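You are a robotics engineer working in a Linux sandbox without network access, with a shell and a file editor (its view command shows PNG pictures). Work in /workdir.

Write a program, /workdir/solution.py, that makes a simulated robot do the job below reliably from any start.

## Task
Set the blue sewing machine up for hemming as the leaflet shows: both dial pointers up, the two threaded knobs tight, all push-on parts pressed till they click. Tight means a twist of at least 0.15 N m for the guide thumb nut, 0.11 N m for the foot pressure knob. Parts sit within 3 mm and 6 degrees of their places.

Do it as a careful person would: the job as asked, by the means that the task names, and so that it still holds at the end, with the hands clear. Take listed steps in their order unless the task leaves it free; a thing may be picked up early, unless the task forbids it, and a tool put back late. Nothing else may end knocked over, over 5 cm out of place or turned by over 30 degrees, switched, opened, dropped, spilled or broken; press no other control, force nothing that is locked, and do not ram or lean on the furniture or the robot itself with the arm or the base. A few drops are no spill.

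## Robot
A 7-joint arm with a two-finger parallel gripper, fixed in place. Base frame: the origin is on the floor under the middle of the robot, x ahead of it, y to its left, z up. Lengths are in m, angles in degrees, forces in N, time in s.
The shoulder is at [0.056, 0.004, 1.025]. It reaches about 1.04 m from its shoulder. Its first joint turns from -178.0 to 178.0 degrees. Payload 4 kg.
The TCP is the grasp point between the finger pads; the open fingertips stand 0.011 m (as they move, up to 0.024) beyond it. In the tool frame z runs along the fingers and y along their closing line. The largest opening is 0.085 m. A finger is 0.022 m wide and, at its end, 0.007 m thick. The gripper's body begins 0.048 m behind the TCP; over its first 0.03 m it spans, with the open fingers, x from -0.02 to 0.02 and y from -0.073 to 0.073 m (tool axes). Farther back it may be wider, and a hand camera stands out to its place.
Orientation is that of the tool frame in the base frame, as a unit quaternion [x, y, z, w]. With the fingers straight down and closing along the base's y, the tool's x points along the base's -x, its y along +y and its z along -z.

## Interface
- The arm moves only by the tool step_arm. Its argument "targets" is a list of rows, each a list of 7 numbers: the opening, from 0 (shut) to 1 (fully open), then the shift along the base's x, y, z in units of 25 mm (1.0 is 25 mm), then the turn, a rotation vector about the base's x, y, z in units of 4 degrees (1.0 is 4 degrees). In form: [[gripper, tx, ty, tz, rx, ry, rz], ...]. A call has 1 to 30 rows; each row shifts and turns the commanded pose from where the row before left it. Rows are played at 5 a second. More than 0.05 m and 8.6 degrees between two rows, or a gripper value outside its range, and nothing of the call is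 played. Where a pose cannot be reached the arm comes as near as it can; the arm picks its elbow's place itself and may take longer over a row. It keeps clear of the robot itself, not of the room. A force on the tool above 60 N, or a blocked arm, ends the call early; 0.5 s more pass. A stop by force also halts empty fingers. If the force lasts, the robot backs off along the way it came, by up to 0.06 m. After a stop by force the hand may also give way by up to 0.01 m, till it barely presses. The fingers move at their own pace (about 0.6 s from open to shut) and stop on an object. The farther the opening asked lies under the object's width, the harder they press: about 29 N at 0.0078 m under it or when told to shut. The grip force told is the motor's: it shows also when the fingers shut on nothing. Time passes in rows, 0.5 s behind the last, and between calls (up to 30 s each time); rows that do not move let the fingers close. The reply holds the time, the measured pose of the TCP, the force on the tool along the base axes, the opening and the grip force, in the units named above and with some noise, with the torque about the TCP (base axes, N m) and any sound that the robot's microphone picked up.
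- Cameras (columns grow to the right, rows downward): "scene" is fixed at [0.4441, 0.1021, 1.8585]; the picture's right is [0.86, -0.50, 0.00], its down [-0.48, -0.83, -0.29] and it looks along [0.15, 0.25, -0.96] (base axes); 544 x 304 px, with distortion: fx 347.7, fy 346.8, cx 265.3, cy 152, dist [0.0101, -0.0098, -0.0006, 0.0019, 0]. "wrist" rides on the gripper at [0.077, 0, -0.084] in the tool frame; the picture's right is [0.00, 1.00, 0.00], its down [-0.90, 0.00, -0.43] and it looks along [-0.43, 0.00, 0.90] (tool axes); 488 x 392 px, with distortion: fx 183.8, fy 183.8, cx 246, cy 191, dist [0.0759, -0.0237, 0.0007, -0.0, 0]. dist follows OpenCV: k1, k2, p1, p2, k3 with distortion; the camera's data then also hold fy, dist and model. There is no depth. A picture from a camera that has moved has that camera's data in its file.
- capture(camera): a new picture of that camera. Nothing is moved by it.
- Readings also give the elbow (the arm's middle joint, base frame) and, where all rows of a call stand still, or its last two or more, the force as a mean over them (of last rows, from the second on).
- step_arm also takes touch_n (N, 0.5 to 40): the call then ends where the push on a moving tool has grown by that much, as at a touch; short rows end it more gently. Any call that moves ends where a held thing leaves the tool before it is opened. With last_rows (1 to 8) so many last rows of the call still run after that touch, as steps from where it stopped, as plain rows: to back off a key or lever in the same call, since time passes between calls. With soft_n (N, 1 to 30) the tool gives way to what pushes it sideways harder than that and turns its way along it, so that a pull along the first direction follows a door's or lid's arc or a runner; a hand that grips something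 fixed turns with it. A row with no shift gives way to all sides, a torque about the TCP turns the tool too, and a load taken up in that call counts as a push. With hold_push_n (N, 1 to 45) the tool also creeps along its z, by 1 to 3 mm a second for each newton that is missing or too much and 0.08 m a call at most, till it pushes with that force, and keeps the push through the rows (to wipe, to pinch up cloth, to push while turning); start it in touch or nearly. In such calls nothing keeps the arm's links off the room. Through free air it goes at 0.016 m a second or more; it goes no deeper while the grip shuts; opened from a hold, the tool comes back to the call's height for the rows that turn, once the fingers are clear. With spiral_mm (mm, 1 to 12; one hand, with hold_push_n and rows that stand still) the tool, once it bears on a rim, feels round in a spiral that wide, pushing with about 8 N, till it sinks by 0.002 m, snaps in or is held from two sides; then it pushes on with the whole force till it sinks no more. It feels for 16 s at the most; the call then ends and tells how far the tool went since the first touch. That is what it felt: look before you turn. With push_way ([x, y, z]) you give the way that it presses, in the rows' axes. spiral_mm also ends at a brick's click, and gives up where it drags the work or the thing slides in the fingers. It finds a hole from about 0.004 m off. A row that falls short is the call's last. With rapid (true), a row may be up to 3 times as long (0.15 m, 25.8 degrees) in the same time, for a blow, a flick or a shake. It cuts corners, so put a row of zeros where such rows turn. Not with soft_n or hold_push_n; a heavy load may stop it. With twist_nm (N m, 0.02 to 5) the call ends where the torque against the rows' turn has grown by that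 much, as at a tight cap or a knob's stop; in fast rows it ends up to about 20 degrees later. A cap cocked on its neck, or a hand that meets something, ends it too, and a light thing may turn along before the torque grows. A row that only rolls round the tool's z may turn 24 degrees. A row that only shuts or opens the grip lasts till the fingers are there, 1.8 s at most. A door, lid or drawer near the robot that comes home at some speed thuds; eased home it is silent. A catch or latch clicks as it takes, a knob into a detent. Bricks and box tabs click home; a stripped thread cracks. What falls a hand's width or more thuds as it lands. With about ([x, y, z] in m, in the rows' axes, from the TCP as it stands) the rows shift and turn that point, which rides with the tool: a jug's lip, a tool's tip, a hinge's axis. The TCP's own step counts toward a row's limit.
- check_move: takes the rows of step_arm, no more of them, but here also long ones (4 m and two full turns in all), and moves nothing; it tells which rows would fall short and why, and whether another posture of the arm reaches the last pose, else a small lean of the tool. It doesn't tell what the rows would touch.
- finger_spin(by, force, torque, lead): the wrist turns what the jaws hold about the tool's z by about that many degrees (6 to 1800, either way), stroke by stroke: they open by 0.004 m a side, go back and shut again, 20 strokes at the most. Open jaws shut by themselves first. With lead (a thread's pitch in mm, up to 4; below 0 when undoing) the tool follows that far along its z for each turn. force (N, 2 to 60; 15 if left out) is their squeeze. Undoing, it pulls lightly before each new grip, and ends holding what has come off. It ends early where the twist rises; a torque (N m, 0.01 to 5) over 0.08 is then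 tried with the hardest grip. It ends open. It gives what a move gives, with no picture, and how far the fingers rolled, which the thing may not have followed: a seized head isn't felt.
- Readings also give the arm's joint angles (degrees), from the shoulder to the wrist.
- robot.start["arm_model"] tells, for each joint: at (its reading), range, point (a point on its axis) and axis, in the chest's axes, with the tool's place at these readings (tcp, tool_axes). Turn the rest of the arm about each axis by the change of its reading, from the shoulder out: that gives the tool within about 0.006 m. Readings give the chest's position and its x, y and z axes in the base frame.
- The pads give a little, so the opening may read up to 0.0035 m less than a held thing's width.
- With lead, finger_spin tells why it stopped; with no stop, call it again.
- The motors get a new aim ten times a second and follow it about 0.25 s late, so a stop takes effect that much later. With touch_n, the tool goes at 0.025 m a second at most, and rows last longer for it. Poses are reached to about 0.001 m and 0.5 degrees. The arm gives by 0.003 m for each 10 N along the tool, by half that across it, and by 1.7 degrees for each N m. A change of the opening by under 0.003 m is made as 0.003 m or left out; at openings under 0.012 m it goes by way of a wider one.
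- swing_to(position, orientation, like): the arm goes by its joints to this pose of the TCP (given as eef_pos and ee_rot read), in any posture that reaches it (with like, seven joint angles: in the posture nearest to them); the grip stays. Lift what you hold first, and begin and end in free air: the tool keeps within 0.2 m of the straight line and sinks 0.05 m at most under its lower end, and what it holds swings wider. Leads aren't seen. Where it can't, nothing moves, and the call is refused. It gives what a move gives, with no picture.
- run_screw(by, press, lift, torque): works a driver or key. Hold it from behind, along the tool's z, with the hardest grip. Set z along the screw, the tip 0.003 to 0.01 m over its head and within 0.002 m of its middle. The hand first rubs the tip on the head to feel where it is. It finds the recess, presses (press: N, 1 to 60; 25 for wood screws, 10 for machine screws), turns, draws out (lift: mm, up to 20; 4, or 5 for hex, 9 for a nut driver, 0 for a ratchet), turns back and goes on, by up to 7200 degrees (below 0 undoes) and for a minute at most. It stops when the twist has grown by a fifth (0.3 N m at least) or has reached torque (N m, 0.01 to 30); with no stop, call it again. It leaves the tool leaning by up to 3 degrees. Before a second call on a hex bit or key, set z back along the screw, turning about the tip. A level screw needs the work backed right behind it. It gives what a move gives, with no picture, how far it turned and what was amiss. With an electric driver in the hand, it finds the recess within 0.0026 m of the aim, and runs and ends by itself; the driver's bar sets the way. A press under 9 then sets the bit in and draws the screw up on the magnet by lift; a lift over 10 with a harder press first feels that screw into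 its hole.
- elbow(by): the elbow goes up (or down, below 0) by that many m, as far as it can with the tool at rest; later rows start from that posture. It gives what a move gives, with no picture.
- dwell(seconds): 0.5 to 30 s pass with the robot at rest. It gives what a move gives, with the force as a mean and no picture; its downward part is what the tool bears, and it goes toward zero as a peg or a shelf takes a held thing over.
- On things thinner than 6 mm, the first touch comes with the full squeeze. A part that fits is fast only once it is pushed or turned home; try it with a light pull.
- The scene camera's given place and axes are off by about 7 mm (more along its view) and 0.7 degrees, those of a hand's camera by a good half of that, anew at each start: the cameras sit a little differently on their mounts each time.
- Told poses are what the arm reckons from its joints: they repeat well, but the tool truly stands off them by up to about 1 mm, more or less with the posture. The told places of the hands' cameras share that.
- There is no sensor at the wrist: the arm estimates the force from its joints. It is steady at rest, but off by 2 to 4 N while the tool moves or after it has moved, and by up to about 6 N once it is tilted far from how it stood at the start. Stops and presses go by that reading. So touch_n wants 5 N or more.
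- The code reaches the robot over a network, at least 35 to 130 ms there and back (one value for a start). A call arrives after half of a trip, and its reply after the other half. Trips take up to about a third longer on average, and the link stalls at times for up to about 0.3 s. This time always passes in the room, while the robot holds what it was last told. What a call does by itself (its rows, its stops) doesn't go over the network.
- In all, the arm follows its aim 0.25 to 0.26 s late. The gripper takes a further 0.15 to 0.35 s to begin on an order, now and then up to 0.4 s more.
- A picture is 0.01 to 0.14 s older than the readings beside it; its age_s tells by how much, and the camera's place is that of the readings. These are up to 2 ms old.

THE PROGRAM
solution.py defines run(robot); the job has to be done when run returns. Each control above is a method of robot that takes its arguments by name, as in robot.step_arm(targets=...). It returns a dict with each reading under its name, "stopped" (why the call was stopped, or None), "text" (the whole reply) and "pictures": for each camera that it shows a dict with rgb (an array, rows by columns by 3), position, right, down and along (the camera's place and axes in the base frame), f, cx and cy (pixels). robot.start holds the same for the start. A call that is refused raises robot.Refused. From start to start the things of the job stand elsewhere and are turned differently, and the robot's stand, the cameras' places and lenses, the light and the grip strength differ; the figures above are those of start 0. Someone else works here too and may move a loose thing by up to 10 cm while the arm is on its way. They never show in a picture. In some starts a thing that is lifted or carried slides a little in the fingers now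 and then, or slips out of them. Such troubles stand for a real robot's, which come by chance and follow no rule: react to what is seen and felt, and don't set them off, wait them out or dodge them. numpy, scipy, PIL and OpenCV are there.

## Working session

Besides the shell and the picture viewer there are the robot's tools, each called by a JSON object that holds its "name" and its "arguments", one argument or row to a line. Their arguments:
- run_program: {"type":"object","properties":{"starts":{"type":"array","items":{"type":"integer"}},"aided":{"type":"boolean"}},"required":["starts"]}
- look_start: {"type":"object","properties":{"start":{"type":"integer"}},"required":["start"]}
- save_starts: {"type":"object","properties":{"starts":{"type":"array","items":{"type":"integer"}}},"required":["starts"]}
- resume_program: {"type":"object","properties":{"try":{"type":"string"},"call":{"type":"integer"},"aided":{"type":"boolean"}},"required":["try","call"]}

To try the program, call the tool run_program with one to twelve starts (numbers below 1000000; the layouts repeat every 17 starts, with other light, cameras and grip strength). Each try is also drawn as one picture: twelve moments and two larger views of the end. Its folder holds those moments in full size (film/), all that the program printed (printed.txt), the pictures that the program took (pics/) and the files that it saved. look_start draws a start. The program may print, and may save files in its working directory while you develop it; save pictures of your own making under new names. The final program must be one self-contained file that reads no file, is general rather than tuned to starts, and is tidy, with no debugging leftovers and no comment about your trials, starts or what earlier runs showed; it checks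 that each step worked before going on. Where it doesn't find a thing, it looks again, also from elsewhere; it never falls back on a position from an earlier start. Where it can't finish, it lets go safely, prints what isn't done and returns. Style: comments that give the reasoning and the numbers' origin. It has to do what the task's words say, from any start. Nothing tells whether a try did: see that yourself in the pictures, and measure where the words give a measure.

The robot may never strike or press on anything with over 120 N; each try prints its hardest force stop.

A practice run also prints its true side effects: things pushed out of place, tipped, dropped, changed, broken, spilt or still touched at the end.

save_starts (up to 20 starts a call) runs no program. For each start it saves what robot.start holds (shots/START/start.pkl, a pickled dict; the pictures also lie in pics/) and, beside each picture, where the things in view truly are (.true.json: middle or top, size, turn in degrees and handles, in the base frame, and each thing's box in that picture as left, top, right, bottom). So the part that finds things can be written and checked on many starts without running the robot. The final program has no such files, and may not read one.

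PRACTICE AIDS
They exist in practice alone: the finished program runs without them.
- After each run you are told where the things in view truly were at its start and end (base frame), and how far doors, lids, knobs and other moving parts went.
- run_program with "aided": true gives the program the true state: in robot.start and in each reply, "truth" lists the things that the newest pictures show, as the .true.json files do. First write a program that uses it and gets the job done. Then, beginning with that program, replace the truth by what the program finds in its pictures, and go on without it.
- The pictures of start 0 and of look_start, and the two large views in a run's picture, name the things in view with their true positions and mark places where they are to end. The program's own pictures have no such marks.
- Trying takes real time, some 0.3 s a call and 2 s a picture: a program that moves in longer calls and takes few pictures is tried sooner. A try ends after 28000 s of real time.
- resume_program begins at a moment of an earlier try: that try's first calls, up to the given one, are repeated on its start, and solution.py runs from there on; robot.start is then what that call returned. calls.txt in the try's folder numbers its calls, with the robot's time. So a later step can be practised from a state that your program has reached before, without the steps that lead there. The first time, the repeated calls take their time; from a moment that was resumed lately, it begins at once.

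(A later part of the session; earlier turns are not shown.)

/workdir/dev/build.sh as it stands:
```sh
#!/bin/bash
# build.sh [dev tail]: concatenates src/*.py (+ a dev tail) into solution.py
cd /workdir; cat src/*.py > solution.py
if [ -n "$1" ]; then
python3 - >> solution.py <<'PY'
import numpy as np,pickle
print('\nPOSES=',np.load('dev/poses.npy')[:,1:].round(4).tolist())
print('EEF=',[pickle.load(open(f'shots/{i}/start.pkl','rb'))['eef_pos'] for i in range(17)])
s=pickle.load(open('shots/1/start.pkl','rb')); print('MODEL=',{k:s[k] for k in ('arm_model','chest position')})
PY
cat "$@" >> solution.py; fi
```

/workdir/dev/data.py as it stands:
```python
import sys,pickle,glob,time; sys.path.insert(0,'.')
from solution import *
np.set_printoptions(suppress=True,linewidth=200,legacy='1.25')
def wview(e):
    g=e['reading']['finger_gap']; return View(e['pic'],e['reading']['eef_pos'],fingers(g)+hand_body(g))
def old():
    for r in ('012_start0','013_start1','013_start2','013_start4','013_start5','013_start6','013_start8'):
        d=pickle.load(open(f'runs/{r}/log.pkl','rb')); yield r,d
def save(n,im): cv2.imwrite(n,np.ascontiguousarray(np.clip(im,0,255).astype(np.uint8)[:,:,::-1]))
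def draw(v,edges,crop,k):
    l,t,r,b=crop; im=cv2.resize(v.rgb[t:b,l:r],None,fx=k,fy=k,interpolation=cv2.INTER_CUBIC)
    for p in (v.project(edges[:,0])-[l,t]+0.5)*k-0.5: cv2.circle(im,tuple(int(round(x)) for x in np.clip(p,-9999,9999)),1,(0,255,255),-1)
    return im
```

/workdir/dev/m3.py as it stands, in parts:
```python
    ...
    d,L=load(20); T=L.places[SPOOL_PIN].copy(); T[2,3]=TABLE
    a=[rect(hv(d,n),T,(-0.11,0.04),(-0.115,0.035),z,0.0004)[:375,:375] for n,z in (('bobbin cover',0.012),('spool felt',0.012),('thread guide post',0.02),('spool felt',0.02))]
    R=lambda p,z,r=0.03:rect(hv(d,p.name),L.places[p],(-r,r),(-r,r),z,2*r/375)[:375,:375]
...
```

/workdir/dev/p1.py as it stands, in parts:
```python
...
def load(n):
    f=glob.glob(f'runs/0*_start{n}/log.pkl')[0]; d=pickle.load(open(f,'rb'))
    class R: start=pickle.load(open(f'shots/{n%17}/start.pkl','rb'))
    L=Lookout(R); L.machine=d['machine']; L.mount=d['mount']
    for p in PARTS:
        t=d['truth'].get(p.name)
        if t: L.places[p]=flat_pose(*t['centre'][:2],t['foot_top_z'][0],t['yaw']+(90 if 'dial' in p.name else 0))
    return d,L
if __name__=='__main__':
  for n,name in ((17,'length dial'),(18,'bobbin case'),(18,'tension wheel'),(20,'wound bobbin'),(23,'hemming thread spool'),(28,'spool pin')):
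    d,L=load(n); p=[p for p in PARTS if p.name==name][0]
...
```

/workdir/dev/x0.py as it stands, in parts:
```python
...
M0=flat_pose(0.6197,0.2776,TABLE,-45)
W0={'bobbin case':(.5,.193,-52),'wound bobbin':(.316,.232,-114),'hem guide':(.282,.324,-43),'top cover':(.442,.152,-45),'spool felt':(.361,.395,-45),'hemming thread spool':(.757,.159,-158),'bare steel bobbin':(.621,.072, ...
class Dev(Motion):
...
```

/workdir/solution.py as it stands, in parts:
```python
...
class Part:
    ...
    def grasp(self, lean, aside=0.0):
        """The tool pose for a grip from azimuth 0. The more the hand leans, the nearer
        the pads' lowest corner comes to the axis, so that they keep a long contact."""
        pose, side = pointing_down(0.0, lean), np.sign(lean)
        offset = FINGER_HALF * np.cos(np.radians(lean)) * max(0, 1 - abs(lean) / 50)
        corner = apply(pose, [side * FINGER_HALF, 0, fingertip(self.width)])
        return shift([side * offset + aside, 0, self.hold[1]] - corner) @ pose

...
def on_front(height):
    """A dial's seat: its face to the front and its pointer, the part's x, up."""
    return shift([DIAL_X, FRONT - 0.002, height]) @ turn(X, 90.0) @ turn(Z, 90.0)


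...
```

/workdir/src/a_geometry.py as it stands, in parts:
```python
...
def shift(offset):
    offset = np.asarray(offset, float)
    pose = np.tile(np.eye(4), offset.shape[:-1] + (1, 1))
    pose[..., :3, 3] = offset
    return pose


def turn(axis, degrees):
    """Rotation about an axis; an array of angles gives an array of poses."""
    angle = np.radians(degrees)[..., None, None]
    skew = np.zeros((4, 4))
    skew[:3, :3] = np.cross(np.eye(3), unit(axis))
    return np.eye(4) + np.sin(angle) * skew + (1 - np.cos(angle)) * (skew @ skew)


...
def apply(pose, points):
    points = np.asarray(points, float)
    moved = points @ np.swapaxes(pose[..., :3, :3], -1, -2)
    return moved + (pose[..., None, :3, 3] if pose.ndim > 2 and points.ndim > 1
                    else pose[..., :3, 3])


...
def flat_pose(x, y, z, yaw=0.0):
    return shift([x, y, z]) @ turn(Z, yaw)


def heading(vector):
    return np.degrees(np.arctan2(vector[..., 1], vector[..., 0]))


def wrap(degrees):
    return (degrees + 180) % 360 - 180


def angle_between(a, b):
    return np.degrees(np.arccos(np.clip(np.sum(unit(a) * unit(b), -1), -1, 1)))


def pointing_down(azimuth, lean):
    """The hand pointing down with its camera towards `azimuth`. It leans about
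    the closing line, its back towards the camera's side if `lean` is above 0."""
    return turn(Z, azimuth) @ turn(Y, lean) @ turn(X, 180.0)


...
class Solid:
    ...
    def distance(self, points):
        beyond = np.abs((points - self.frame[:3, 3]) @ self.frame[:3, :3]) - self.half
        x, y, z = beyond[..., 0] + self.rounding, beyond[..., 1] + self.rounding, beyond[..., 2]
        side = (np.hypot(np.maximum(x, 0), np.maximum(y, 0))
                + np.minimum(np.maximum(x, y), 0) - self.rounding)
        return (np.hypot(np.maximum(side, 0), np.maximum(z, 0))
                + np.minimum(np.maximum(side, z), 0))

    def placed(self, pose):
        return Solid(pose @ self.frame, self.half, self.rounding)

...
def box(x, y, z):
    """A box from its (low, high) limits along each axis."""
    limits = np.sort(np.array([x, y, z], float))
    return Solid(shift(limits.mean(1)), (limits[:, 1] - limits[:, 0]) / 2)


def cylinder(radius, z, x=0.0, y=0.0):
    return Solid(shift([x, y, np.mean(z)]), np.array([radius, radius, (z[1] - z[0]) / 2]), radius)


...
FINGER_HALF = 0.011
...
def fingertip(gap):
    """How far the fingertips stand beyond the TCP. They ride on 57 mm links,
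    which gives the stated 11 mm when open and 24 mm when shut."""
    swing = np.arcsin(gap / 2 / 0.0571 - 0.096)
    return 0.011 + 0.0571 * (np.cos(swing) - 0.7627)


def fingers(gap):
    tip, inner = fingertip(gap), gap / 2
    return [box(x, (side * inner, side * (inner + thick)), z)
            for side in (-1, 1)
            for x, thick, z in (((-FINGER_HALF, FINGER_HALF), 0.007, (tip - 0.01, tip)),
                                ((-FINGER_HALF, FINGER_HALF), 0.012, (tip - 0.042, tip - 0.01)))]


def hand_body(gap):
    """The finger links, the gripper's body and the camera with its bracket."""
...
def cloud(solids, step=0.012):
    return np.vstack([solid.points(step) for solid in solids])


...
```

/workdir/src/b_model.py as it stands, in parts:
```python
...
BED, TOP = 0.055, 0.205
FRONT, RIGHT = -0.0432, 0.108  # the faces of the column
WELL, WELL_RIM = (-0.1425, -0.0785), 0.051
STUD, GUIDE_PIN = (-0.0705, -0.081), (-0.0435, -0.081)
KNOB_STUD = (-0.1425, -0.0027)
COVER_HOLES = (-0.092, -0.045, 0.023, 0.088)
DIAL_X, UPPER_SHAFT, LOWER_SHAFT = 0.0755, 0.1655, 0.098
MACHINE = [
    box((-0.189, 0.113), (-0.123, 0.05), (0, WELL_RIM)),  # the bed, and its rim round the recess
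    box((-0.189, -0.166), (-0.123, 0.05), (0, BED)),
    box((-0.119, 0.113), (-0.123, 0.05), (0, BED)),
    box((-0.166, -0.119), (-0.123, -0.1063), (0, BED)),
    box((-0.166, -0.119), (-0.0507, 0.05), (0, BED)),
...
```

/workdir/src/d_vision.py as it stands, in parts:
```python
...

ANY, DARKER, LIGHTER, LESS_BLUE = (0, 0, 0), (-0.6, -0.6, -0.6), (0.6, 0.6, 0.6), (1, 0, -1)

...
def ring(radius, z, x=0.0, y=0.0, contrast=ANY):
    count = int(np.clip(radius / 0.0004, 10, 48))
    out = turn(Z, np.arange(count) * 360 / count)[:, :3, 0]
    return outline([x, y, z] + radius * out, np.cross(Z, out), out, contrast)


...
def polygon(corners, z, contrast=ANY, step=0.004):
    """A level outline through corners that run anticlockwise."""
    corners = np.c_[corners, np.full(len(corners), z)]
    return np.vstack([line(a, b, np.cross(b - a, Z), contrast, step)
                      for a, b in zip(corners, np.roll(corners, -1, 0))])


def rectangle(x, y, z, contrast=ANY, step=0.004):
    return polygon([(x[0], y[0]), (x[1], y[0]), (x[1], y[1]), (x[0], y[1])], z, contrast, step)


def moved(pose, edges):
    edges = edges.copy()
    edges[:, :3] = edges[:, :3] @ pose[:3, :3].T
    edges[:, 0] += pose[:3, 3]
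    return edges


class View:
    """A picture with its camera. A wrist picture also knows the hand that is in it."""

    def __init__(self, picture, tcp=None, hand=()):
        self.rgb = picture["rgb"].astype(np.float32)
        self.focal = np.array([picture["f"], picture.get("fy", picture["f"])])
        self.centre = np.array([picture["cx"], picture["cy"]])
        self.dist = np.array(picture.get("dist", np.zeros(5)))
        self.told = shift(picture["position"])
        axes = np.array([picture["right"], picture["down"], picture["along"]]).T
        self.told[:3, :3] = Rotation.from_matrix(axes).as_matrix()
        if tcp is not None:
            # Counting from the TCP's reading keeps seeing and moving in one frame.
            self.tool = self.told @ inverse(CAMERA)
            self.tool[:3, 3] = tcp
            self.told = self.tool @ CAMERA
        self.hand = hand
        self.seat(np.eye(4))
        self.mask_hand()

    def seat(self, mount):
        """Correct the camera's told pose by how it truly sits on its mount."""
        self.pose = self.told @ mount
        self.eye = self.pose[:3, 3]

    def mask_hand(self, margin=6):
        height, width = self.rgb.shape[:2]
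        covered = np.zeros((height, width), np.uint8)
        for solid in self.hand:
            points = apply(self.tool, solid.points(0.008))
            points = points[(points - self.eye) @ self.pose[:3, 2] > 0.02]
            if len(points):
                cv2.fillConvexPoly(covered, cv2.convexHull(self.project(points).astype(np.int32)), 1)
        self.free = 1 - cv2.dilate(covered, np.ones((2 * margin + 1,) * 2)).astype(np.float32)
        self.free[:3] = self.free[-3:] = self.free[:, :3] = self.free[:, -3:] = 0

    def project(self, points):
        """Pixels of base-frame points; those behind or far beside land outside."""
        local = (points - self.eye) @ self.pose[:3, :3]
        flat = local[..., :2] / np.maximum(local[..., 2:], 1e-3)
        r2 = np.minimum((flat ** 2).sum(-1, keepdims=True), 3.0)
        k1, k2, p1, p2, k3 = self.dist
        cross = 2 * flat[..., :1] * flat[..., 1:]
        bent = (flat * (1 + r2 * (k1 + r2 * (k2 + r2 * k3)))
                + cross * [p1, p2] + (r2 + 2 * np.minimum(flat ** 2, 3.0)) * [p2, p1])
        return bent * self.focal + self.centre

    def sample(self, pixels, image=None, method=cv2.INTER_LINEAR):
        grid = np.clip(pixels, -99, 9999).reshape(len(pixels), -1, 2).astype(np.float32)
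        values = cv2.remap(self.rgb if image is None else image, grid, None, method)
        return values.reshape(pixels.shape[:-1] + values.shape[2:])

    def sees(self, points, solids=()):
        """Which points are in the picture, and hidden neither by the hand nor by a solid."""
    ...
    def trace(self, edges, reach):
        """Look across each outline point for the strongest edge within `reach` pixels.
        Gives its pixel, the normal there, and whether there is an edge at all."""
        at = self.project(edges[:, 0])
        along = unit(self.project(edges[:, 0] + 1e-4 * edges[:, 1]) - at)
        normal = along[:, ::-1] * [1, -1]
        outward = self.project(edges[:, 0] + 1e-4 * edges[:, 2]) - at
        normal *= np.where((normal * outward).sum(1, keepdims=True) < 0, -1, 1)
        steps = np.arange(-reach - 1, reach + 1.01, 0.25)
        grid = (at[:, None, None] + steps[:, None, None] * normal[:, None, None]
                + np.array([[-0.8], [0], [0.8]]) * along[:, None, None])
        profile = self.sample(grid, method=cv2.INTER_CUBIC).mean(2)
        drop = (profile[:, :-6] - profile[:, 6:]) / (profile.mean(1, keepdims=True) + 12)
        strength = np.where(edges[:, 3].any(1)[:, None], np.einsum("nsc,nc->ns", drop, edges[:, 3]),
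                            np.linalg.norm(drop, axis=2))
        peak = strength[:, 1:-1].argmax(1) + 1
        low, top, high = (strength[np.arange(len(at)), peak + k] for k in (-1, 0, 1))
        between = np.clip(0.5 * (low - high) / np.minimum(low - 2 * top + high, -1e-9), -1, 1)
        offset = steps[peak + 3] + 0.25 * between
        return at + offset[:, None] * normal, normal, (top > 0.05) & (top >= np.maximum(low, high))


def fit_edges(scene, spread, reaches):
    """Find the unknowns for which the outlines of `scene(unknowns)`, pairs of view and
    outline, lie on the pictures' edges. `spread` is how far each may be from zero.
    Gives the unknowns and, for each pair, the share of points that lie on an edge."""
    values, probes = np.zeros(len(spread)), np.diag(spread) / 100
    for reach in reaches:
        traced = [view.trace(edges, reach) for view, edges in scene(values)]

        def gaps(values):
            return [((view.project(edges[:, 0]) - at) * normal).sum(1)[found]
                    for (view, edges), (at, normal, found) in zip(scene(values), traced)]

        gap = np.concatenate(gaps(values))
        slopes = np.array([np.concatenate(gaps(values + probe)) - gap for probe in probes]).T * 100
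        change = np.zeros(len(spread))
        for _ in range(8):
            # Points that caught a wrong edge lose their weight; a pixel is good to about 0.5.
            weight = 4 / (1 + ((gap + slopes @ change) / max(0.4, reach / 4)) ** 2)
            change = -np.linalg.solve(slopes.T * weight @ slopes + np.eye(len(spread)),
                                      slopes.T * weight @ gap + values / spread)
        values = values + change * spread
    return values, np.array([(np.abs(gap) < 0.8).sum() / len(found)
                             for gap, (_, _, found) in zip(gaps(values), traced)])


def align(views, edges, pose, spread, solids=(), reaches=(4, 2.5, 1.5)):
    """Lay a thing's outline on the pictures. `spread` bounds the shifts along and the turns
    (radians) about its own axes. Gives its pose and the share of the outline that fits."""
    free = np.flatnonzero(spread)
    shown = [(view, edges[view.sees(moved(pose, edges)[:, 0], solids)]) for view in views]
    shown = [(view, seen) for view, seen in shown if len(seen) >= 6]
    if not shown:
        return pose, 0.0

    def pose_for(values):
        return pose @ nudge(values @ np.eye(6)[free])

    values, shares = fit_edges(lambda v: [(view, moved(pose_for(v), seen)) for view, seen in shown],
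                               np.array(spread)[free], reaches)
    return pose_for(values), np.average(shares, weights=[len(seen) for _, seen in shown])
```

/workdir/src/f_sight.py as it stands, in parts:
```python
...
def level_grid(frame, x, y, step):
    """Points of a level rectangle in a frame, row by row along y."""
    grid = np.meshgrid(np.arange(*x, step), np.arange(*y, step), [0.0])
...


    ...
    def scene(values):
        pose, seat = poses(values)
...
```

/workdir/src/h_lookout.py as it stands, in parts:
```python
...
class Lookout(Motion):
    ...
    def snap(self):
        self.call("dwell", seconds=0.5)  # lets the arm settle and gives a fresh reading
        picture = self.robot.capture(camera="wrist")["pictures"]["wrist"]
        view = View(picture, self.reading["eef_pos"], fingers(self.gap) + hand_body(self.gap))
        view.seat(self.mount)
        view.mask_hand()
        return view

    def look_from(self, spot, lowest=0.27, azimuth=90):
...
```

View /workdir/v/a.png

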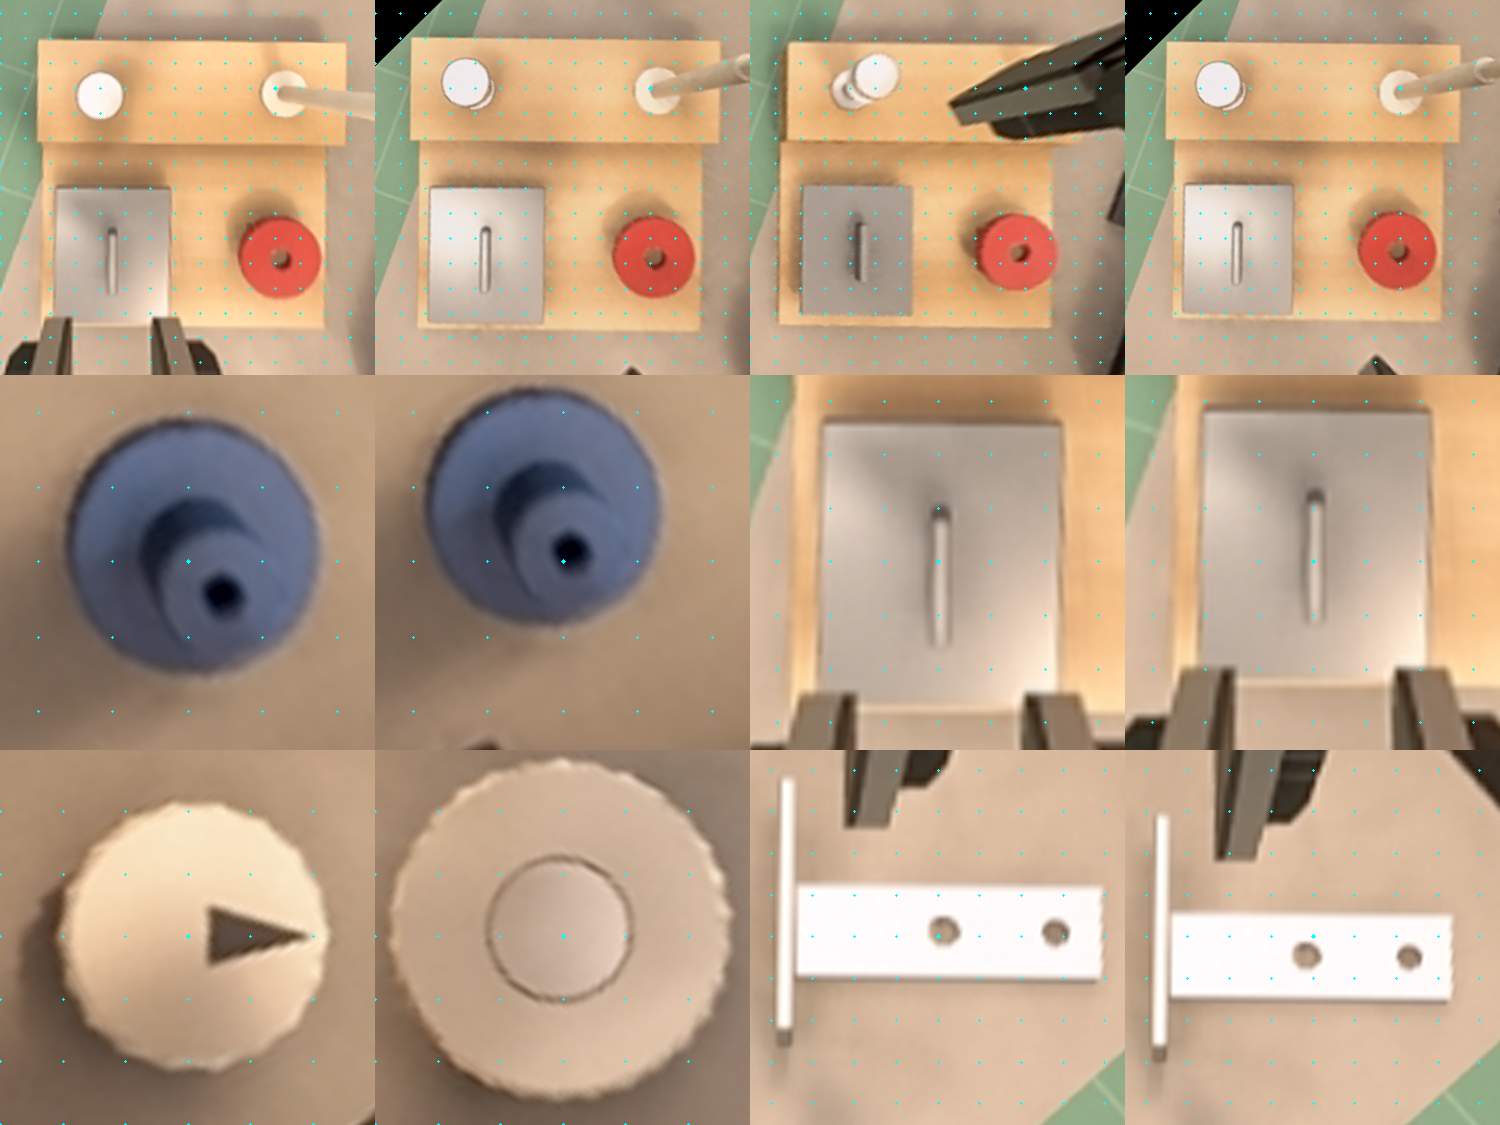

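```bash
cd /workdir && cat > src/e_parts.py <<'E'


# ---------------------------------------------------------------- the parts
# A part's frame stands under its middle as it lies there, z up.

@dataclass
class Look:
    """What a part looks like."""
    edges: np.ndarray  # its outline
    top: float  # height of the face by which it is sought
    face: np.ndarray  # points of that face
    colour: tuple  # usual value and spread of each of the `shades` there
    hole: float = 0.0  # log of the brightness in its middle against that of the face
    turns: int = 0  # after how many degrees its outline repeats; 0 if it is round


# Redness, yellowness and lightness against the table, as medians over many pictures.
BLACK = ((-0.05, -0.05, -0.75), (0.08, 0.07, 0.4))
CREAM = ((-0.06, 0.02, 0.35), (0.09, 0.05, 0.4))
IVORY = ((-0.06, 0.12, 0.35), (0.09, 0.045, 0.4))
STEEL = ((-0.08, -0.04, 0.25), (0.09, 0.04, 0.45))
BRASS = ((0.1, 0.52, 0.0), (0.14, 0.2, 0.5))
AMBER = ((0.15, 0.85, 0.0), (0.15, 0.35, 0.45))
RED = ((0.9, -0.62, -0.4), (0.22, 0.2, 0.4))
BLUE = ((-0.29, -0.32, -0.75), (0.12, 0.12, 0.45))
WOOD = ((0.12, 0.22, 0.25), (0.1, 0.1, 0.4))


def round_look(radius, top, colour, bore=0.0, hole=0.0, more=(), contrast=ANY):
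    """A round part with a flat top, perhaps with a bore."""
    rings = [ring(radius, top, contrast=contrast), *more] + [ring(bore, top)] * bool(bore)
    return Look(np.vstack(rings), top, ring((radius + bore) / 2, top)[:, 0], colour, hole)


def dial_look(colour):
    pointer = polygon([(0.0035, -0.005), (0.02, 0), (0.0035, 0.005)], 0.018, DARKER, 0.0015)
    return replace(round_look(0.021, 0.018, colour, more=[pointer]), turns=360)


def flat_look(x, y, top, colour, more, turns, step=0.004):
    """A part with a rectangular top."""
    face = rectangle(np.add(x, (0.004, -0.004)), np.add(y, (0.004, -0.004)), top)[:, 0]
    return Look(np.vstack([rectangle(x, y, top, step=step), *more]), top, face, colour, np.nan, turns)


ALL_ROUND = tuple(range(-180, 180, 15))
LEANS = (0, -12, 12, -24, 24, -36, -48)


@dataclass(eq=False)
class Part:
    name: str
    shape: list  # solids
    look: Look
    seat: np.ndarray = None  # where it belongs, in the machine's frame
    entry: float = 0.0  # how far before its seat it meets its pin or socket
    width: float = 0.0  # between the finger pads
    hold: tuple = (0, 0)  # x of the grip, and the height of the lowest fingertip
    sides: tuple = ALL_ROUND  # azimuths from which it can be gripped
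    leans: tuple = LEANS
    rests: float = 0.0  # height of its foot over the table, where it lies
    drop: float = 0.0  # the fingers do not fit into its seat: it is let go this much early
    clicks: bool = False
    twist: float = 0.0  # N m, if it is screwed on

    @property
    def keyed(self):
        return self.look.turns > 0

    @property
    def radius(self):
        return np.linalg.norm(cloud(self.shape)[:, :2], axis=1).max()

    def grasp(self, lean, aside=0.0):
        """The tool pose for a grip from azimuth 0. The more the hand leans, the nearer
        the pads' lowest corner comes to the axis, so that they keep a long contact."""
        pose, side = pointing_down(0.0, lean), np.sign(lean)
        offset = FINGER_HALF * np.cos(np.radians(lean)) * max(0, 1 - abs(lean) / 50)
        corner = apply(pose, [side * FINGER_HALF, 0, fingertip(self.width)])
        return shift([side * offset + aside, 0, self.hold[1]] - corner) @ pose

    def grasps(self, lean, aside=0.0):
        return shift(self.hold[0] * X) @ turn(Z, np.array(self.sides, float)) @ self.grasp(lean, aside)


def disc(name, radius, height, look, seat, entry, hold, **more):
    return Part(name, [cylinder(radius, (0, height))], look, seat, entry, 2 * radius, (0, hold), **more)


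def on_top(hole, height):
    return shift([COVER_HOLES[hole], 0.0003, TOP + height])


def on_front(height):
    """A dial's seat: its face to the front and its pointer, the part's x, up."""
    return shift([DIAL_X, FRONT - 0.002, height]) @ turn(X, 90.0) @ turn(Z, 90.0)


CASE = disc("bobbin case", 0.016, 0.0145, round_look(0.016, 0.0145, BLACK, 0.0113, -0.2),
            shift([*WELL, 0.036]), 0.015, 0.008, drop=0.0115)
BOBBIN = disc("wound bobbin", 0.0102, 0.012, round_look(0.0102, 0.012, IVORY, 0.0029, -0.6),
              shift([*WELL, 0.038]), 0.013, 0.005, drop=0.009)
LID = Part("bobbin cover",
           [box((-0.023, 0.023), (-0.027, 0.027), (0, 0.004)),
            box((-0.002, 0.002), (-0.012, 0.012), (0.004, 0.012))],
           flat_look((-0.023, 0.023), (-0.027, 0.027), 0.004, STEEL, [], 180, 0.003),
           shift([*WELL, WELL_RIM]), 0.004, 0.004, (0, 0.0055), (-90, 90), rests=0.012, clicks=True)
GUIDE = Part("hem guide",
             [box((-0.036, 0.039), (-0.011, 0.011), (0, 0.003)),
              box((-0.039, -0.036), (-0.028, 0.028), (0, 0.016))],
             flat_look((-0.036, 0.039), (-0.011, 0.011), 0.003, STEEL,
                       [ring(0.0035, 0.003, 0.0023), ring(0.003, 0.003, 0.0293),
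                        rectangle((-0.039, -0.036), (-0.028, 0.028), 0.016)], 360, 0.003),
             shift([STUD[0] - 0.0023, STUD[1], BED]), 0.016, 0.003, (-0.0375, 0.005), (-90, 90))
NUT = disc("guide thumb nut", 0.0115, 0.011, round_look(0.0113, 0.011, BRASS, 0.0033, -0.6),
           shift([*STUD, BED + 0.003]), 0.013, 0.003, leans=(24,), twist=0.15)
LENGTH_DIAL = disc("length dial", 0.0215, 0.018, dial_look(RED), on_front(LOWER_SHAFT), 0.011, 0.004,
                   leans=(-24, -36, -48), clicks=True)
STITCH_DIAL = replace(LENGTH_DIAL, name="stitch dial", look=dial_look(CREAM), seat=on_front(UPPER_SHAFT))
HANDWHEEL = disc("small handwheel", 0.0275, 0.022, round_look(0.027, 0.022, CREAM, 0.0115, -0.1),
                 shift([RIGHT + 0.0068, KNOB_STUD[1], UPPER_SHAFT]) @ turn(Y, 90.0), 0.0155, 0.004,
                 leans=(-36, -48, -56, -64), clicks=True)
COVER = Part("top cover", [box((-0.109, 0.109), (-0.028, 0.028), (0, 0.012))],
             flat_look((-0.109, 0.109), (-0.028, 0.028), 0.012, CREAM,
                       [ring(r, 0.012, x + 0.001, contrast=DARKER)
                        for x, r in zip(COVER_HOLES, (0.0065, 0.0055) * 2)], 360, 0.006),
             shift([-0.001, 0, TOP]), 0.026, 0.056, (0.028, 0.003), (0, 180))
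KNOB = disc("foot pressure knob", 0.0125, 0.018,
            round_look(0.012, 0.018, BLACK, more=[ring(0.0125, 0, contrast=DARKER)], contrast=DARKER),
            shift([*KNOB_STUD, TOP]), 0.011, 0.006, twist=0.11)
POST = Part("thread guide post", [cylinder(0.003, (0, 0.012)), cylinder(0.008, (0.012, 0.037))],
            round_look(0.0075, 0.037, STEEL, more=[ring(0.008, 0.014)]),
            on_top(0, 0.002), 0.01, 0.015, (0, 0.022), rests=0.008, clicks=True)
TENSION = disc("tension wheel", 0.0115, 0.014, round_look(0.0113, 0.014, AMBER),
               on_top(1, 0.013), 0.007, 0.004, clicks=True)
BARE_BOBBIN = disc("bare steel bobbin", 0.01, 0.012, round_look(0.0101, 0.012, STEEL, 0.0029, -0.6),
                   on_top(3, 0.013), 0.013, 0.002)
SPOOL_PIN = Part("spool pin", [cylinder(0.0033, (0, 0.087)), cylinder(0.009, (0.012, 0.014))],
                 replace(round_look(0.009, 0.014, CREAM, contrast=LESS_YELLOW), hole=np.nan),
                 on_top(2, 0.002), 0.01, 0.0065, (0, 0.04), rests=0.008, clicks=True)
FELT = disc("spool felt", 0.016, 0.005, round_look(0.016, 0.005, RED, 0.0038, np.nan),
            on_top(2, 0.015), 0.074, 0.0005, rests=0.012)
SPOOL = disc("hemming thread spool", 0.016, 0.056, round_look(0.016, 0.056, IVORY, 0.0036, -0.6),
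             on_top(2, 0.02), 0.069, 0.03)
CAP = Part("spool cap", [cylinder(0.0167, (0, 0.004)), cylinder(0.0075, (0.004, 0.014))],
           replace(round_look(0.0165, 0.004, BLUE, more=[ring(0.0023, 0.014, contrast=DARKER)]), hole=np.nan),
           on_top(2, 0.076), 0.011, 0.015, (0, 0.005), clicks=True)

# In the order of the leaflet.
PARTS = (CASE, BOBBIN, LID, GUIDE, NUT, LENGTH_DIAL, STITCH_DIAL, HANDWHEEL, COVER, KNOB,
         POST, TENSION, BARE_BOBBIN, SPOOL_PIN, FELT, SPOOL, CAP)
# The parts that lie raised are on a wooden rack with two decks.
RACK = Part("rack", [box((-0.06, 0.06), (-0.06, 0.06), (0, 0.012)), box((-0.06, 0.06), (0.02, 0.06), (0, 0.019))],
            flat_look((-0.0585, 0.0585), (0.0205, 0.0595), 0.018, WOOD,
                      [rectangle((-0.0585, 0.052), (-0.056, 0.0205), 0.012, step=0.006)], 360, 0.006))
E
python3 - <<'E'
s=open('/workdir/src/d_vision.py').read()
s=s.replace("ANY, DARKER, LIGHTER, LESS_BLUE = (0, 0, 0), (-0.6, -0.6, -0.6), (0.6, 0.6, 0.6), (1, 0, -1)","ANY, DARKER, LESS_BLUE, LESS_YELLOW = (0, 0, 0), (-0.6, -0.6, -0.6), (1, 0, -1), (-0.5, 0, 1)")
a=s.index("    def mask_hand"); b=s.index("    def project")
s=s[:a]+'''    def uncovered(self, solids, margin):
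        """A mask of the pixels on which none of the solids shows."""
        covered = np.zeros(self.rgb.shape[:2], np.uint8)
        for solid in solids:
            points = solid.points(max(0.008, solid.half.max() / 6))
            points = points[(points - self.eye) @ self.pose[:3, 2] > 0.02]
            if len(points):
                cv2.fillConvexPoly(covered, cv2.convexHull(self.project(points).astype(np.int32)), 1)
        free = 1 - cv2.dilate(covered, np.ones((2 * margin + 1,) * 2)).astype(np.float32)
        free[:3] = free[-3:] = free[:, :3] = free[:, -3:] = 0
        return free

'''+s[b:]
s=s.replace('''        self.hand = hand
        self.seat(np.eye(4))
        self.mask_hand()
''','''        self.hand = [solid.placed(self.tool) for solid in hand]
        self.seat(mount)
        self.mask_hand()
''').replace("def __init__(self, picture, tcp=None, hand=()):","def __init__(self, picture, tcp=None, hand=(), mount=np.eye(4)):")
s=s.replace('''    def uncovered(''','''    def mask_hand(self):
        self.free = self.uncovered(self.hand, 4)

    def uncovered(''')
s=s.replace("def align(views, edges, pose, spread, solids=(), reaches=(4, 2.5, 1.5)):","def align(views, edges, pose, spread, solids=(), reaches=(2.5, 1.5)):")
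open('/workdir/src/d_vision.py','w').write(s)
s=open('/workdir/src/h_lookout.py').read()
s=s.replace('''        view = View(picture, self.reading["eef_pos"], fingers(self.gap) + hand_body(self.gap))
        view.seat(self.mount)
        view.mask_hand()
        return view
''','''        return View(picture, self.reading["eef_pos"], fingers(self.gap) + hand_body(self.gap), self.mount)
''')
open('/workdir/src/h_lookout.py','w').write(s)
s=open('/workdir/dev/data.py').read()
s=s.replace("def wview(e):","def wview(e,m=np.eye(4)):").replace("hand_body(g))","hand_body(g),m)")
open('/workdir/dev/data.py','w').write(s)
E
cat > src/f_tfinder.py <<'E'


# --------------------------------------------------------- finding the parts

def shades(rgb):
    """Redness, yellowness and lightness, which a change of light only shifts."""
    red, green, blue = np.moveaxis(np.log(rgb + 6), -1, 0)
    return np.stack([red - green, green - blue - 0.75 * (red - green), (red + green + blue) / 3], -1)


def table_shades(views, machine):
    """The bare table round the machine is what the parts' colours are measured against."""
    spots = level_grid(machine, (-0.2, 0.25), (-0.27, 0.15), 0.02).reshape(-1, 3)
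    solids = [solid.placed(machine) for solid in MACHINE]
    return np.median(np.vstack([shades(view.sample(view.project(spots)))[view.sees(spots, solids)]
                                for view in views]), 0)


@dataclass
class Sighting:
    part: Part
    pose: np.ndarray
    score: float  # up to 1; a wrong thing stays under about 0.3


class Finder:
    """Seeks upright parts in a rectangle of the table, in one view or in many at once."""

    STEP = 0.0015

    def __init__(self, views, frame, x, y, solids, table):
        self.views, self.frame, self.solids, self.table = views, frame, solids, table
        self.corner = np.array([x[0], y[0]])
        # Projecting every fourth point is enough; the others are interpolated.
        self.grid = level_grid(frame @ shift([1.5 * self.STEP, 1.5 * self.STEP, 0]), x, y, 4 * self.STEP)
        self.masks = [view.free * view.uncovered(solids, 1) for view in views]
        self.fields = {}

    def field(self, height):
        """The edges of all views, laid over each other on a level at this height. Only what
        truly is at that height adds up. Angles are doubled, so light and dark count alike."""
        if height not in self.fields:
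            total, weights = 0, 0
            grid = self.grid + height * Z
            for view, mask in zip(self.views, self.masks):
                away = np.linalg.norm(view.eye - grid, axis=2)
                steep = np.clip(((view.eye[2] - grid[..., 2]) / away - 0.5) / 0.4, 0, 1)
                layers = np.dstack([view.project(grid), steep / away ** 2, away / view.focal[0] / self.STEP])
                layers = cv2.resize(layers.astype(np.float32), None, fx=4, fy=4)
                pixels, weight, coarseness = layers[..., :2], layers[..., 2], layers[..., 3]
                level = np.log(view.sample(pixels, cv2.GaussianBlur(view.rgb, (0, 0), 0.6)) + 12)
                dx, dy = (cv2.Sobel(level, -1, *order, scale=1 / 8) for order in ((1, 0), (0, 1)))
                doubled = np.dstack([(dx * dx - dy * dy).sum(2), 2 * (dx * dy).sum(2)])
                faint = (0.05 / np.maximum(coarseness, 1)) ** 2
                weight = weight * (view.sample(pixels, mask) > 0.99)
                total += doubled * (weight / (np.linalg.norm(doubled, axis=2) + faint))[..., None]
                weights += weight
            self.fields[height] = total / np.maximum(weights, 0.5)[..., None]
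        return self.fields[height]

    def candidates(self, part, foot, count):
        """The poses at which the edges best follow the outline of the part's top."""
        look = part.look
        field = self.field(round((foot + look.top) / 0.003) * 0.003)
        edges = look.edges[np.abs(look.edges[:, 0, 2] - look.top) < 0.007]
        half = int(part.radius / self.STEP) + 2
        best, best_yaw = np.full(field.shape[:2], -1.0), np.zeros(field.shape[:2])
        for yaw in np.arange(0, look.turns or 1, np.degrees(0.003 / part.radius)):
            turned = moved(turn(Z, yaw), edges)
            columns, rows = (np.round(turned[:, 0, :2] / self.STEP).astype(int) + half).T
            twice = 2 * np.radians(heading(turned[:, 2]))
            kernel = np.zeros((2 * half + 1, 2 * half + 1, 2), np.float32)
            np.add.at(kernel, (rows, columns), np.c_[np.cos(twice), np.sin(twice)] / len(edges))
            fit = sum(cv2.filter2D(field[..., k], -1, kernel[..., k], borderType=cv2.BORDER_CONSTANT)
                      for k in (0, 1))
            best_yaw[fit > best], best = yaw, np.maximum(best, fit)
        rows, columns = np.nonzero((best == cv2.dilate(best, np.ones((9, 9)))) & (best > 0.15))
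        return [self.frame @ flat_pose(*self.corner + self.STEP * np.array([columns[k], rows[k]]),
                                       foot, best_yaw[rows[k], columns[k]])
                for k in np.argsort(-best[rows, columns])[:count]]

    def search(self, part, foot, count=10):
        sightings = [judge(part, pose, self.views, self.solids, self.table)
                     for pose in self.candidates(part, foot, count)]
        return sorted(sightings, key=lambda sighting: -sighting.score)


def strangeness(part, pose, views, solids, table):
    """How unlike the part's colours those at this pose are, in squared spreads."""
    look, faces, holes = part.look, [], []
    points = apply(pose, np.vstack([look.top * Z, look.face]))
    for view in views:
        seen, rgb = view.sees(points, solids), view.sample(view.project(points))
        if seen.mean() > 0.25:
            face = np.median(rgb[1:][seen[1:]], 0)
            faces.append([*shades(face) - table, face.max() < 250])
            holes += [shades(rgb[0])[2] - shades(face)[2]] * int(seen[0])
    if not faces:
        return np.inf
    faces, (usual, spread) = np.array(faces), np.array(look.colour)
    if faces[:, 3].any():
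        faces = faces[faces[:, 3] > 0]
    else:  # an overexposed face has lost some of its colour
        spread = spread + np.abs(usual) * [0.5, 0.5, 0] + [0.05, 0.02, 0]
    hole = np.nan_to_num(max(np.median(holes), -0.7) - look.hole) if holes else 0.0
    return (((np.median(faces[:, :3], 0) - usual) / spread) ** 2).sum() + (hole / 0.22) ** 2


def judge(part, pose, views, solids, table):
    """Lay an upright part's outline on the views, and score outline and colours together."""
    views = [view for view in views if angle_between(view.eye - pose[:3, 3], pose[:3, 2]) < 58]
    views = sorted(views, key=lambda view: np.linalg.norm(view.eye - pose[:3, 3]))
    solids = [solid for solid in solids if solid.distance(pose[:3, 3]) < 0.25]
    views = [view for view in views if view.sees(apply(pose, part.look.face[::3]), solids).mean() > 0.25][:4]
    if strangeness(part, pose, views, solids, table) > 40:
        return Sighting(part, pose, 0.0)
    own = [solid.placed(pose) for solid in part.shape]
    pose, share = align(views, part.look.edges, pose, [0.004, 0.004, 0, 0, 0, 0.1 * part.keyed], solids + own)
    return Sighting(part, pose, share / (1 + (strangeness(part, pose, views, solids, table) / 10) ** 2))
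E
cat > dev/f1.py <<'E'
from p1 import *
res={}
for n in map(int,sys.argv[1:]):
    d,L=load(n); V=[wview(e,d['mount']) for e in d['log'] if e['tag']=='s']; t=time.time()
    tr={t['name']:t for e in d['log'][::-1] if e['tag']=='s' for t in e['truth']}
    so=[s.placed(L.machine) for s in MACHINE]; tab=table_shades(V,L.machine)
    F=Finder(V,L.machine,(-0.52,0.36),(-0.32,0.25),so,tab); out=[]
    for p in PARTS+(RACK,):
        S=F.search(p,p.rests); t_=tr.get(p.name) or d['truth'].get(p.name)
        if p is RACK: T=L.places[SPOOL_PIN]@shift([-0.0345,-0.04,0])
        elif t_: T=flat_pose(*t_['centre'][:2],0,t_['yaw']+(90 if 'dial' in p.name else 0))
        else: T=S[0].pose
        good=[s for s in S if np.linalg.norm(s.pose[:2,3]-T[:2,3])<0.008]; bad=[s for s in S if np.linalg.norm(s.pose[:2,3]-T[:2,3])>0.015]
        g=good[0] if good else None
        e=(g.pose[:2,3]-T[:2,3])*1e3 if g else [99,99]; y=wrap(heading(g.pose[:3,0])-heading(T[:3,0])) if g and p.keyed else 0
        if p is LID: y=wrap(2*y)/2
        who=min(L.places,key=lambda q:np.linalg.norm(L.places[q][:2,3]-bad[0].pose[:2,3])) if bad else None
        who=who.name[-8:] if who and np.linalg.norm(L.places[who][:2,3]-bad[0].pose[:2,3])<0.02 else '-'
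        res.setdefault(p.name,[]).append((g.score if g else 0,bad[0].score if bad else 0,np.hypot(*e),abs(y),who,n))
    print(n,round(time.time()-t,1),end='; ',flush=True)
print()
for k,r in res.items():
    a=np.array([x[:4] for x in r]); w=r[int((a[:,0]-a[:,1]).argmin())]
    print(f'{k:21} good {np.median(a[:,0]):.2f} min {a[:,0].min():.2f}({r[a[:,0].argmin()][5]}) bad max {a[:,1].max():.2f} {r[a[:,1].argmax()][4]:9} worst {w[0]:.2f}/{w[1]:.2f} {w[4]}({w[5]}) err {np.median(a[:,2]):.1f} max {a[:,2].max():.1f} yaw {a[:,3].max():.1f}({r[a[:,3].argmax()][5]})')
E
dev/build.sh; python3 dev/f1.py 17 21
```

```text
17 21.8; 21 21.5; 
bobbin case           good 0.75 min 0.64(21) bad max 0.42 ure knob  worst 0.64/0.40 ure knob(21) err 1.0 max 1.2 yaw 0.0(17)
wound bobbin          good 0.98 min 0.98(17) bad max 0.40 l bobbin  worst 0.98/0.40 l bobbin(17) err 0.4 max 0.5 yaw 0.0(17)
bobbin cover          good 0.80 min 0.80(21) bad max 0.37 -         worst 0.81/0.37 -(17) err 0.6 max 0.9 yaw 0.6(21)
hem guide             good 0.81 min 0.80(21) bad max 0.53 -         worst 0.80/0.53 -(21) err 0.5 max 0.5 yaw 0.5(17)
guide thumb nut       good 0.80 min 0.75(21) bad max 0.59 d bobbin  worst 0.85/0.59 d bobbin(17) err 0.9 max 1.6 yaw 0.0(17)
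length dial           good 0.78 min 0.69(21) bad max 0.42 ool felt  worst 0.69/0.42 ool felt(21) err 1.8 max 1.9 yaw 3.7(17)
stitch dial           good 0.72 min 0.65(21) bad max 0.33 in cover  worst 0.65/0.31 andwheel(21) err 1.4 max 1.5 yaw 1.5(17)
small handwheel       good 0.76 min 0.76(21) bad max 0.31 ure knob  worst 0.76/0.31 ure knob(21) err 1.4 max 1.4 yaw 0.0(17)
top cover             good 0.97 min 0.96(21) bad max 0.63 -         worst 0.96/0.63 -(21) err 0.9 max 1.0 yaw 0.2(21)
foot pressure knob    good 0.66 min 0.62(21) bad max 0.46 andwheel  worst 0.62/0.46 andwheel(21) err 0.9 max 1.0 yaw 0.0(17)
thread guide post     good 0.77 min 0.71(21) bad max 0.41 andwheel  worst 0.71/0.41 andwheel(21) err 0.6 max 0.9 yaw 0.0(17)
tension wheel         good 0.61 min 0.56(21) bad max 0.33 humb nut  worst 0.56/0.33 humb nut(21) err 1.3 max 1.7 yaw 0.0(17)
bare steel bobbin     good 0.86 min 0.81(21) bad max 0.96 d bobbin  worst 0.91/0.96 d bobbin(17) err 1.4 max 1.6 yaw 0.0(17)
spool pin             good 0.88 min 0.76(21) bad max 0.55 ide post  worst 0.76/0.55 ide post(21) err 1.1 max 1.2 yaw 0.0(17)
spool felt            good 0.60 min 0.52(21) bad max 0.55 -         worst 0.52/0.55 -(21) err 1.3 max 2.0 yaw 0.0(17)
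hemming thread spool  good 0.88 min 0.85(17) bad max 0.17 andwheel  worst 0.91/0.17 andwheel(21) err 0.9 max 1.0 yaw 0.0(17)
spool cap             good 0.73 min 0.67(21) bad max 0.33 bin case  worst 0.67/0.33 bin case(21) err 0.5 max 0.9 yaw 0.0(17)
rack                  good 0.61 min 0.58(21) bad max 0.55 -         worst 0.58/0.55 -(21) err 2.3 max 2.4 yaw 0.5(17)
```

```bash
cd /workdir && python3 - <<'E'
s=open('src/d_vision.py').read()
s=s.replace('''        Gives its pixel, the normal there, and whether there is an edge at all."""''','''        Gives its pixel, the normal there, and how clearly (0 to 1) it runs as it should."""''')
s=s.replace('''        offset = steps[peak + 3] + 0.25 * between
        return at + offset[:, None] * normal, normal, (top > 0.05) & (top >= np.maximum(low, high))
''','''        found = at + (steps[peak + 3] + 0.25 * between)[:, None] * normal
        ends = self.sample(found[:, None] + np.array([[-0.75], [0.75]]) * along[:, None])
        lengthwise = np.linalg.norm((ends[:, 0] - ends[:, 1]) / (ends.mean(1) + 12), axis=1)
        clear = np.clip(1 - (2 * lengthwise ** 2 + 0.05 ** 2) / np.maximum(top, 0.01) ** 2, 0, 1)
        return found, normal, clear * (top >= np.maximum(low, high))
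''')
s=s.replace('''            return [((view.project(edges[:, 0]) - at) * normal).sum(1)[found]
                    for (view, edges), (at, normal, found) in zip(scene(values), traced)]

        gap = np.concatenate(gaps(values))
''','''            return [((view.project(edges[:, 0]) - at) * normal).sum(1)
                    for (view, edges), (at, normal, _) in zip(scene(values), traced)]

        gap, clear = np.concatenate(gaps(values)), np.concatenate([trace[2] for trace in traced])
''')
s=s.replace("weight = 4 / (1 +","weight = 4 * clear / (1 +")
s=s.replace('''    return values, np.array([(np.abs(gap) < 0.8).sum() / len(found)
                             for gap, (_, _, found) in zip(gaps(values), traced)])''','''    return values, np.array([np.mean(np.sqrt(trace[2]) * np.exp(-gap ** 4))
                             for gap, trace in zip(gaps(values), traced)])''')
open('src/d_vision.py','w').write(s)
s=open('dev/f1.py').read()
s=s.replace("np.linalg.norm(s.pose[:2,3]-T[:2,3])>0.015]","np.linalg.norm(s.pose[:2,3]-T[:2,3])>max(0.015,1.2*p.radius)]")
s=s.replace("print()\n","print()\npickle.dump(res,open(f'/tmp/res{sys.argv[1]}.pkl','wb'))\n")
a=s.index("for k,r in res.items()")
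open('dev/f1.py','w').write(s[:a]); open('dev/f1r.py','w').write("import pickle,numpy as np\nA,B=[pickle.load(open(f'/tmp/res{k}.pkl','rb')) for k in (17,26)]; res={k:A[k]+B[k] for k in A}\n"+s[a:])
E
dev/build.sh; export OMP_NUM_THREADS=1 OPENBLAS_NUM_THREADS=1; (python3 dev/f1.py 17 18 19 20 21 22 23 24 25 & python3 dev/f1.py 26 27 28 29 30 31 32 33; wait); python3 dev/f1r.py
```

```text
26 23.0; 17 24.1; 27 23.1; 18 22.8; 28 22.5; 19 24.4; 29 22.0; 20 21.6; 30 22.0; 21 22.0; 31 25.4; 22 23.7; 32 22.8; 23 26.5; 33 21.5; 
24 21.3; 25 21.9; 
bobbin case           good 0.65 min 0.42(29) bad max 0.40 ure knob  worst 0.42/0.34 ure knob(29) err 0.8 max 2.8 yaw 0.0(17)
wound bobbin          good 0.93 min 0.75(19) bad max 0.76 humb nut  worst 0.76/0.76 humb nut(20) err 0.7 max 1.8 yaw 0.0(17)
bobbin cover          good 0.77 min 0.66(25) bad max 0.49 -         worst 0.66/0.39 -(25) err 0.8 max 2.1 yaw 1.0(20)
hem guide             good 0.77 min 0.62(25) bad max 0.36 -         worst 0.73/0.36 -(33) err 0.8 max 1.9 yaw 0.6(31)
guide thumb nut       good 0.76 min 0.47(25) bad max 0.63 d bobbin  worst 0.47/0.62 d bobbin(25) err 1.2 max 1.8 yaw 0.0(17)
length dial           good 0.70 min 0.62(18) bad max 0.33 ool felt  worst 0.65/0.32 ool felt(19) err 1.3 max 2.8 yaw 5.7(28)
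stitch dial           good 0.78 min 0.58(20) bad max 0.35 in cover  worst 0.58/0.25 ide post(20) err 1.2 max 2.3 yaw 4.7(32)
small handwheel       good 0.74 min 0.63(33) bad max 0.24 in cover  worst 0.67/0.23 tch dial(19) err 1.0 max 2.4 yaw 0.0(17)
top cover             good 0.96 min 0.91(20) bad max 0.35 -         worst 0.93/0.32 -(21) err 0.9 max 1.5 yaw 0.5(18)
foot pressure knob    good 0.66 min 0.58(18) bad max 0.56 bin case  worst 0.71/0.56 bin case(22) err 0.8 max 1.9 yaw 0.0(17)
thread guide post     good 0.79 min 0.67(21) bad max 0.40 -         worst 0.67/0.35 andwheel(21) err 0.8 max 1.7 yaw 0.0(17)
tension wheel         good 0.63 min 0.43(33) bad max 0.36 ure knob  worst 0.43/0.26 andwheel(33) err 1.2 max 4.1 yaw 0.0(17)
bare steel bobbin     good 0.85 min 0.58(28) bad max 0.92 d bobbin  worst 0.87/0.92 d bobbin(17) err 1.0 max 1.9 yaw 0.0(17)
spool pin             good 0.77 min 0.65(21) bad max 0.47 ide post  worst 0.68/0.44 ide post(26) err 0.6 max 1.9 yaw 0.0(17)
spool felt            good 0.66 min 0.44(28) bad max 0.40 -         worst 0.48/0.40 -(21) err 1.2 max 2.1 yaw 0.0(17)
hemming thread spool  good 0.93 min 0.79(31) bad max 0.23 bin case  worst 0.88/0.23 bin case(20) err 1.0 max 1.8 yaw 0.0(17)
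spool cap             good 0.74 min 0.61(21) bad max 0.34 bin case  worst 0.61/0.30 bin case(21) err 0.0 max 2.6 yaw 0.0(17)
rack                  good 0.55 min 0.44(27) bad max 0.41 -         worst 0.44/0.30 -(27) err 1.5 max 5.6 yaw 0.7(20)
```

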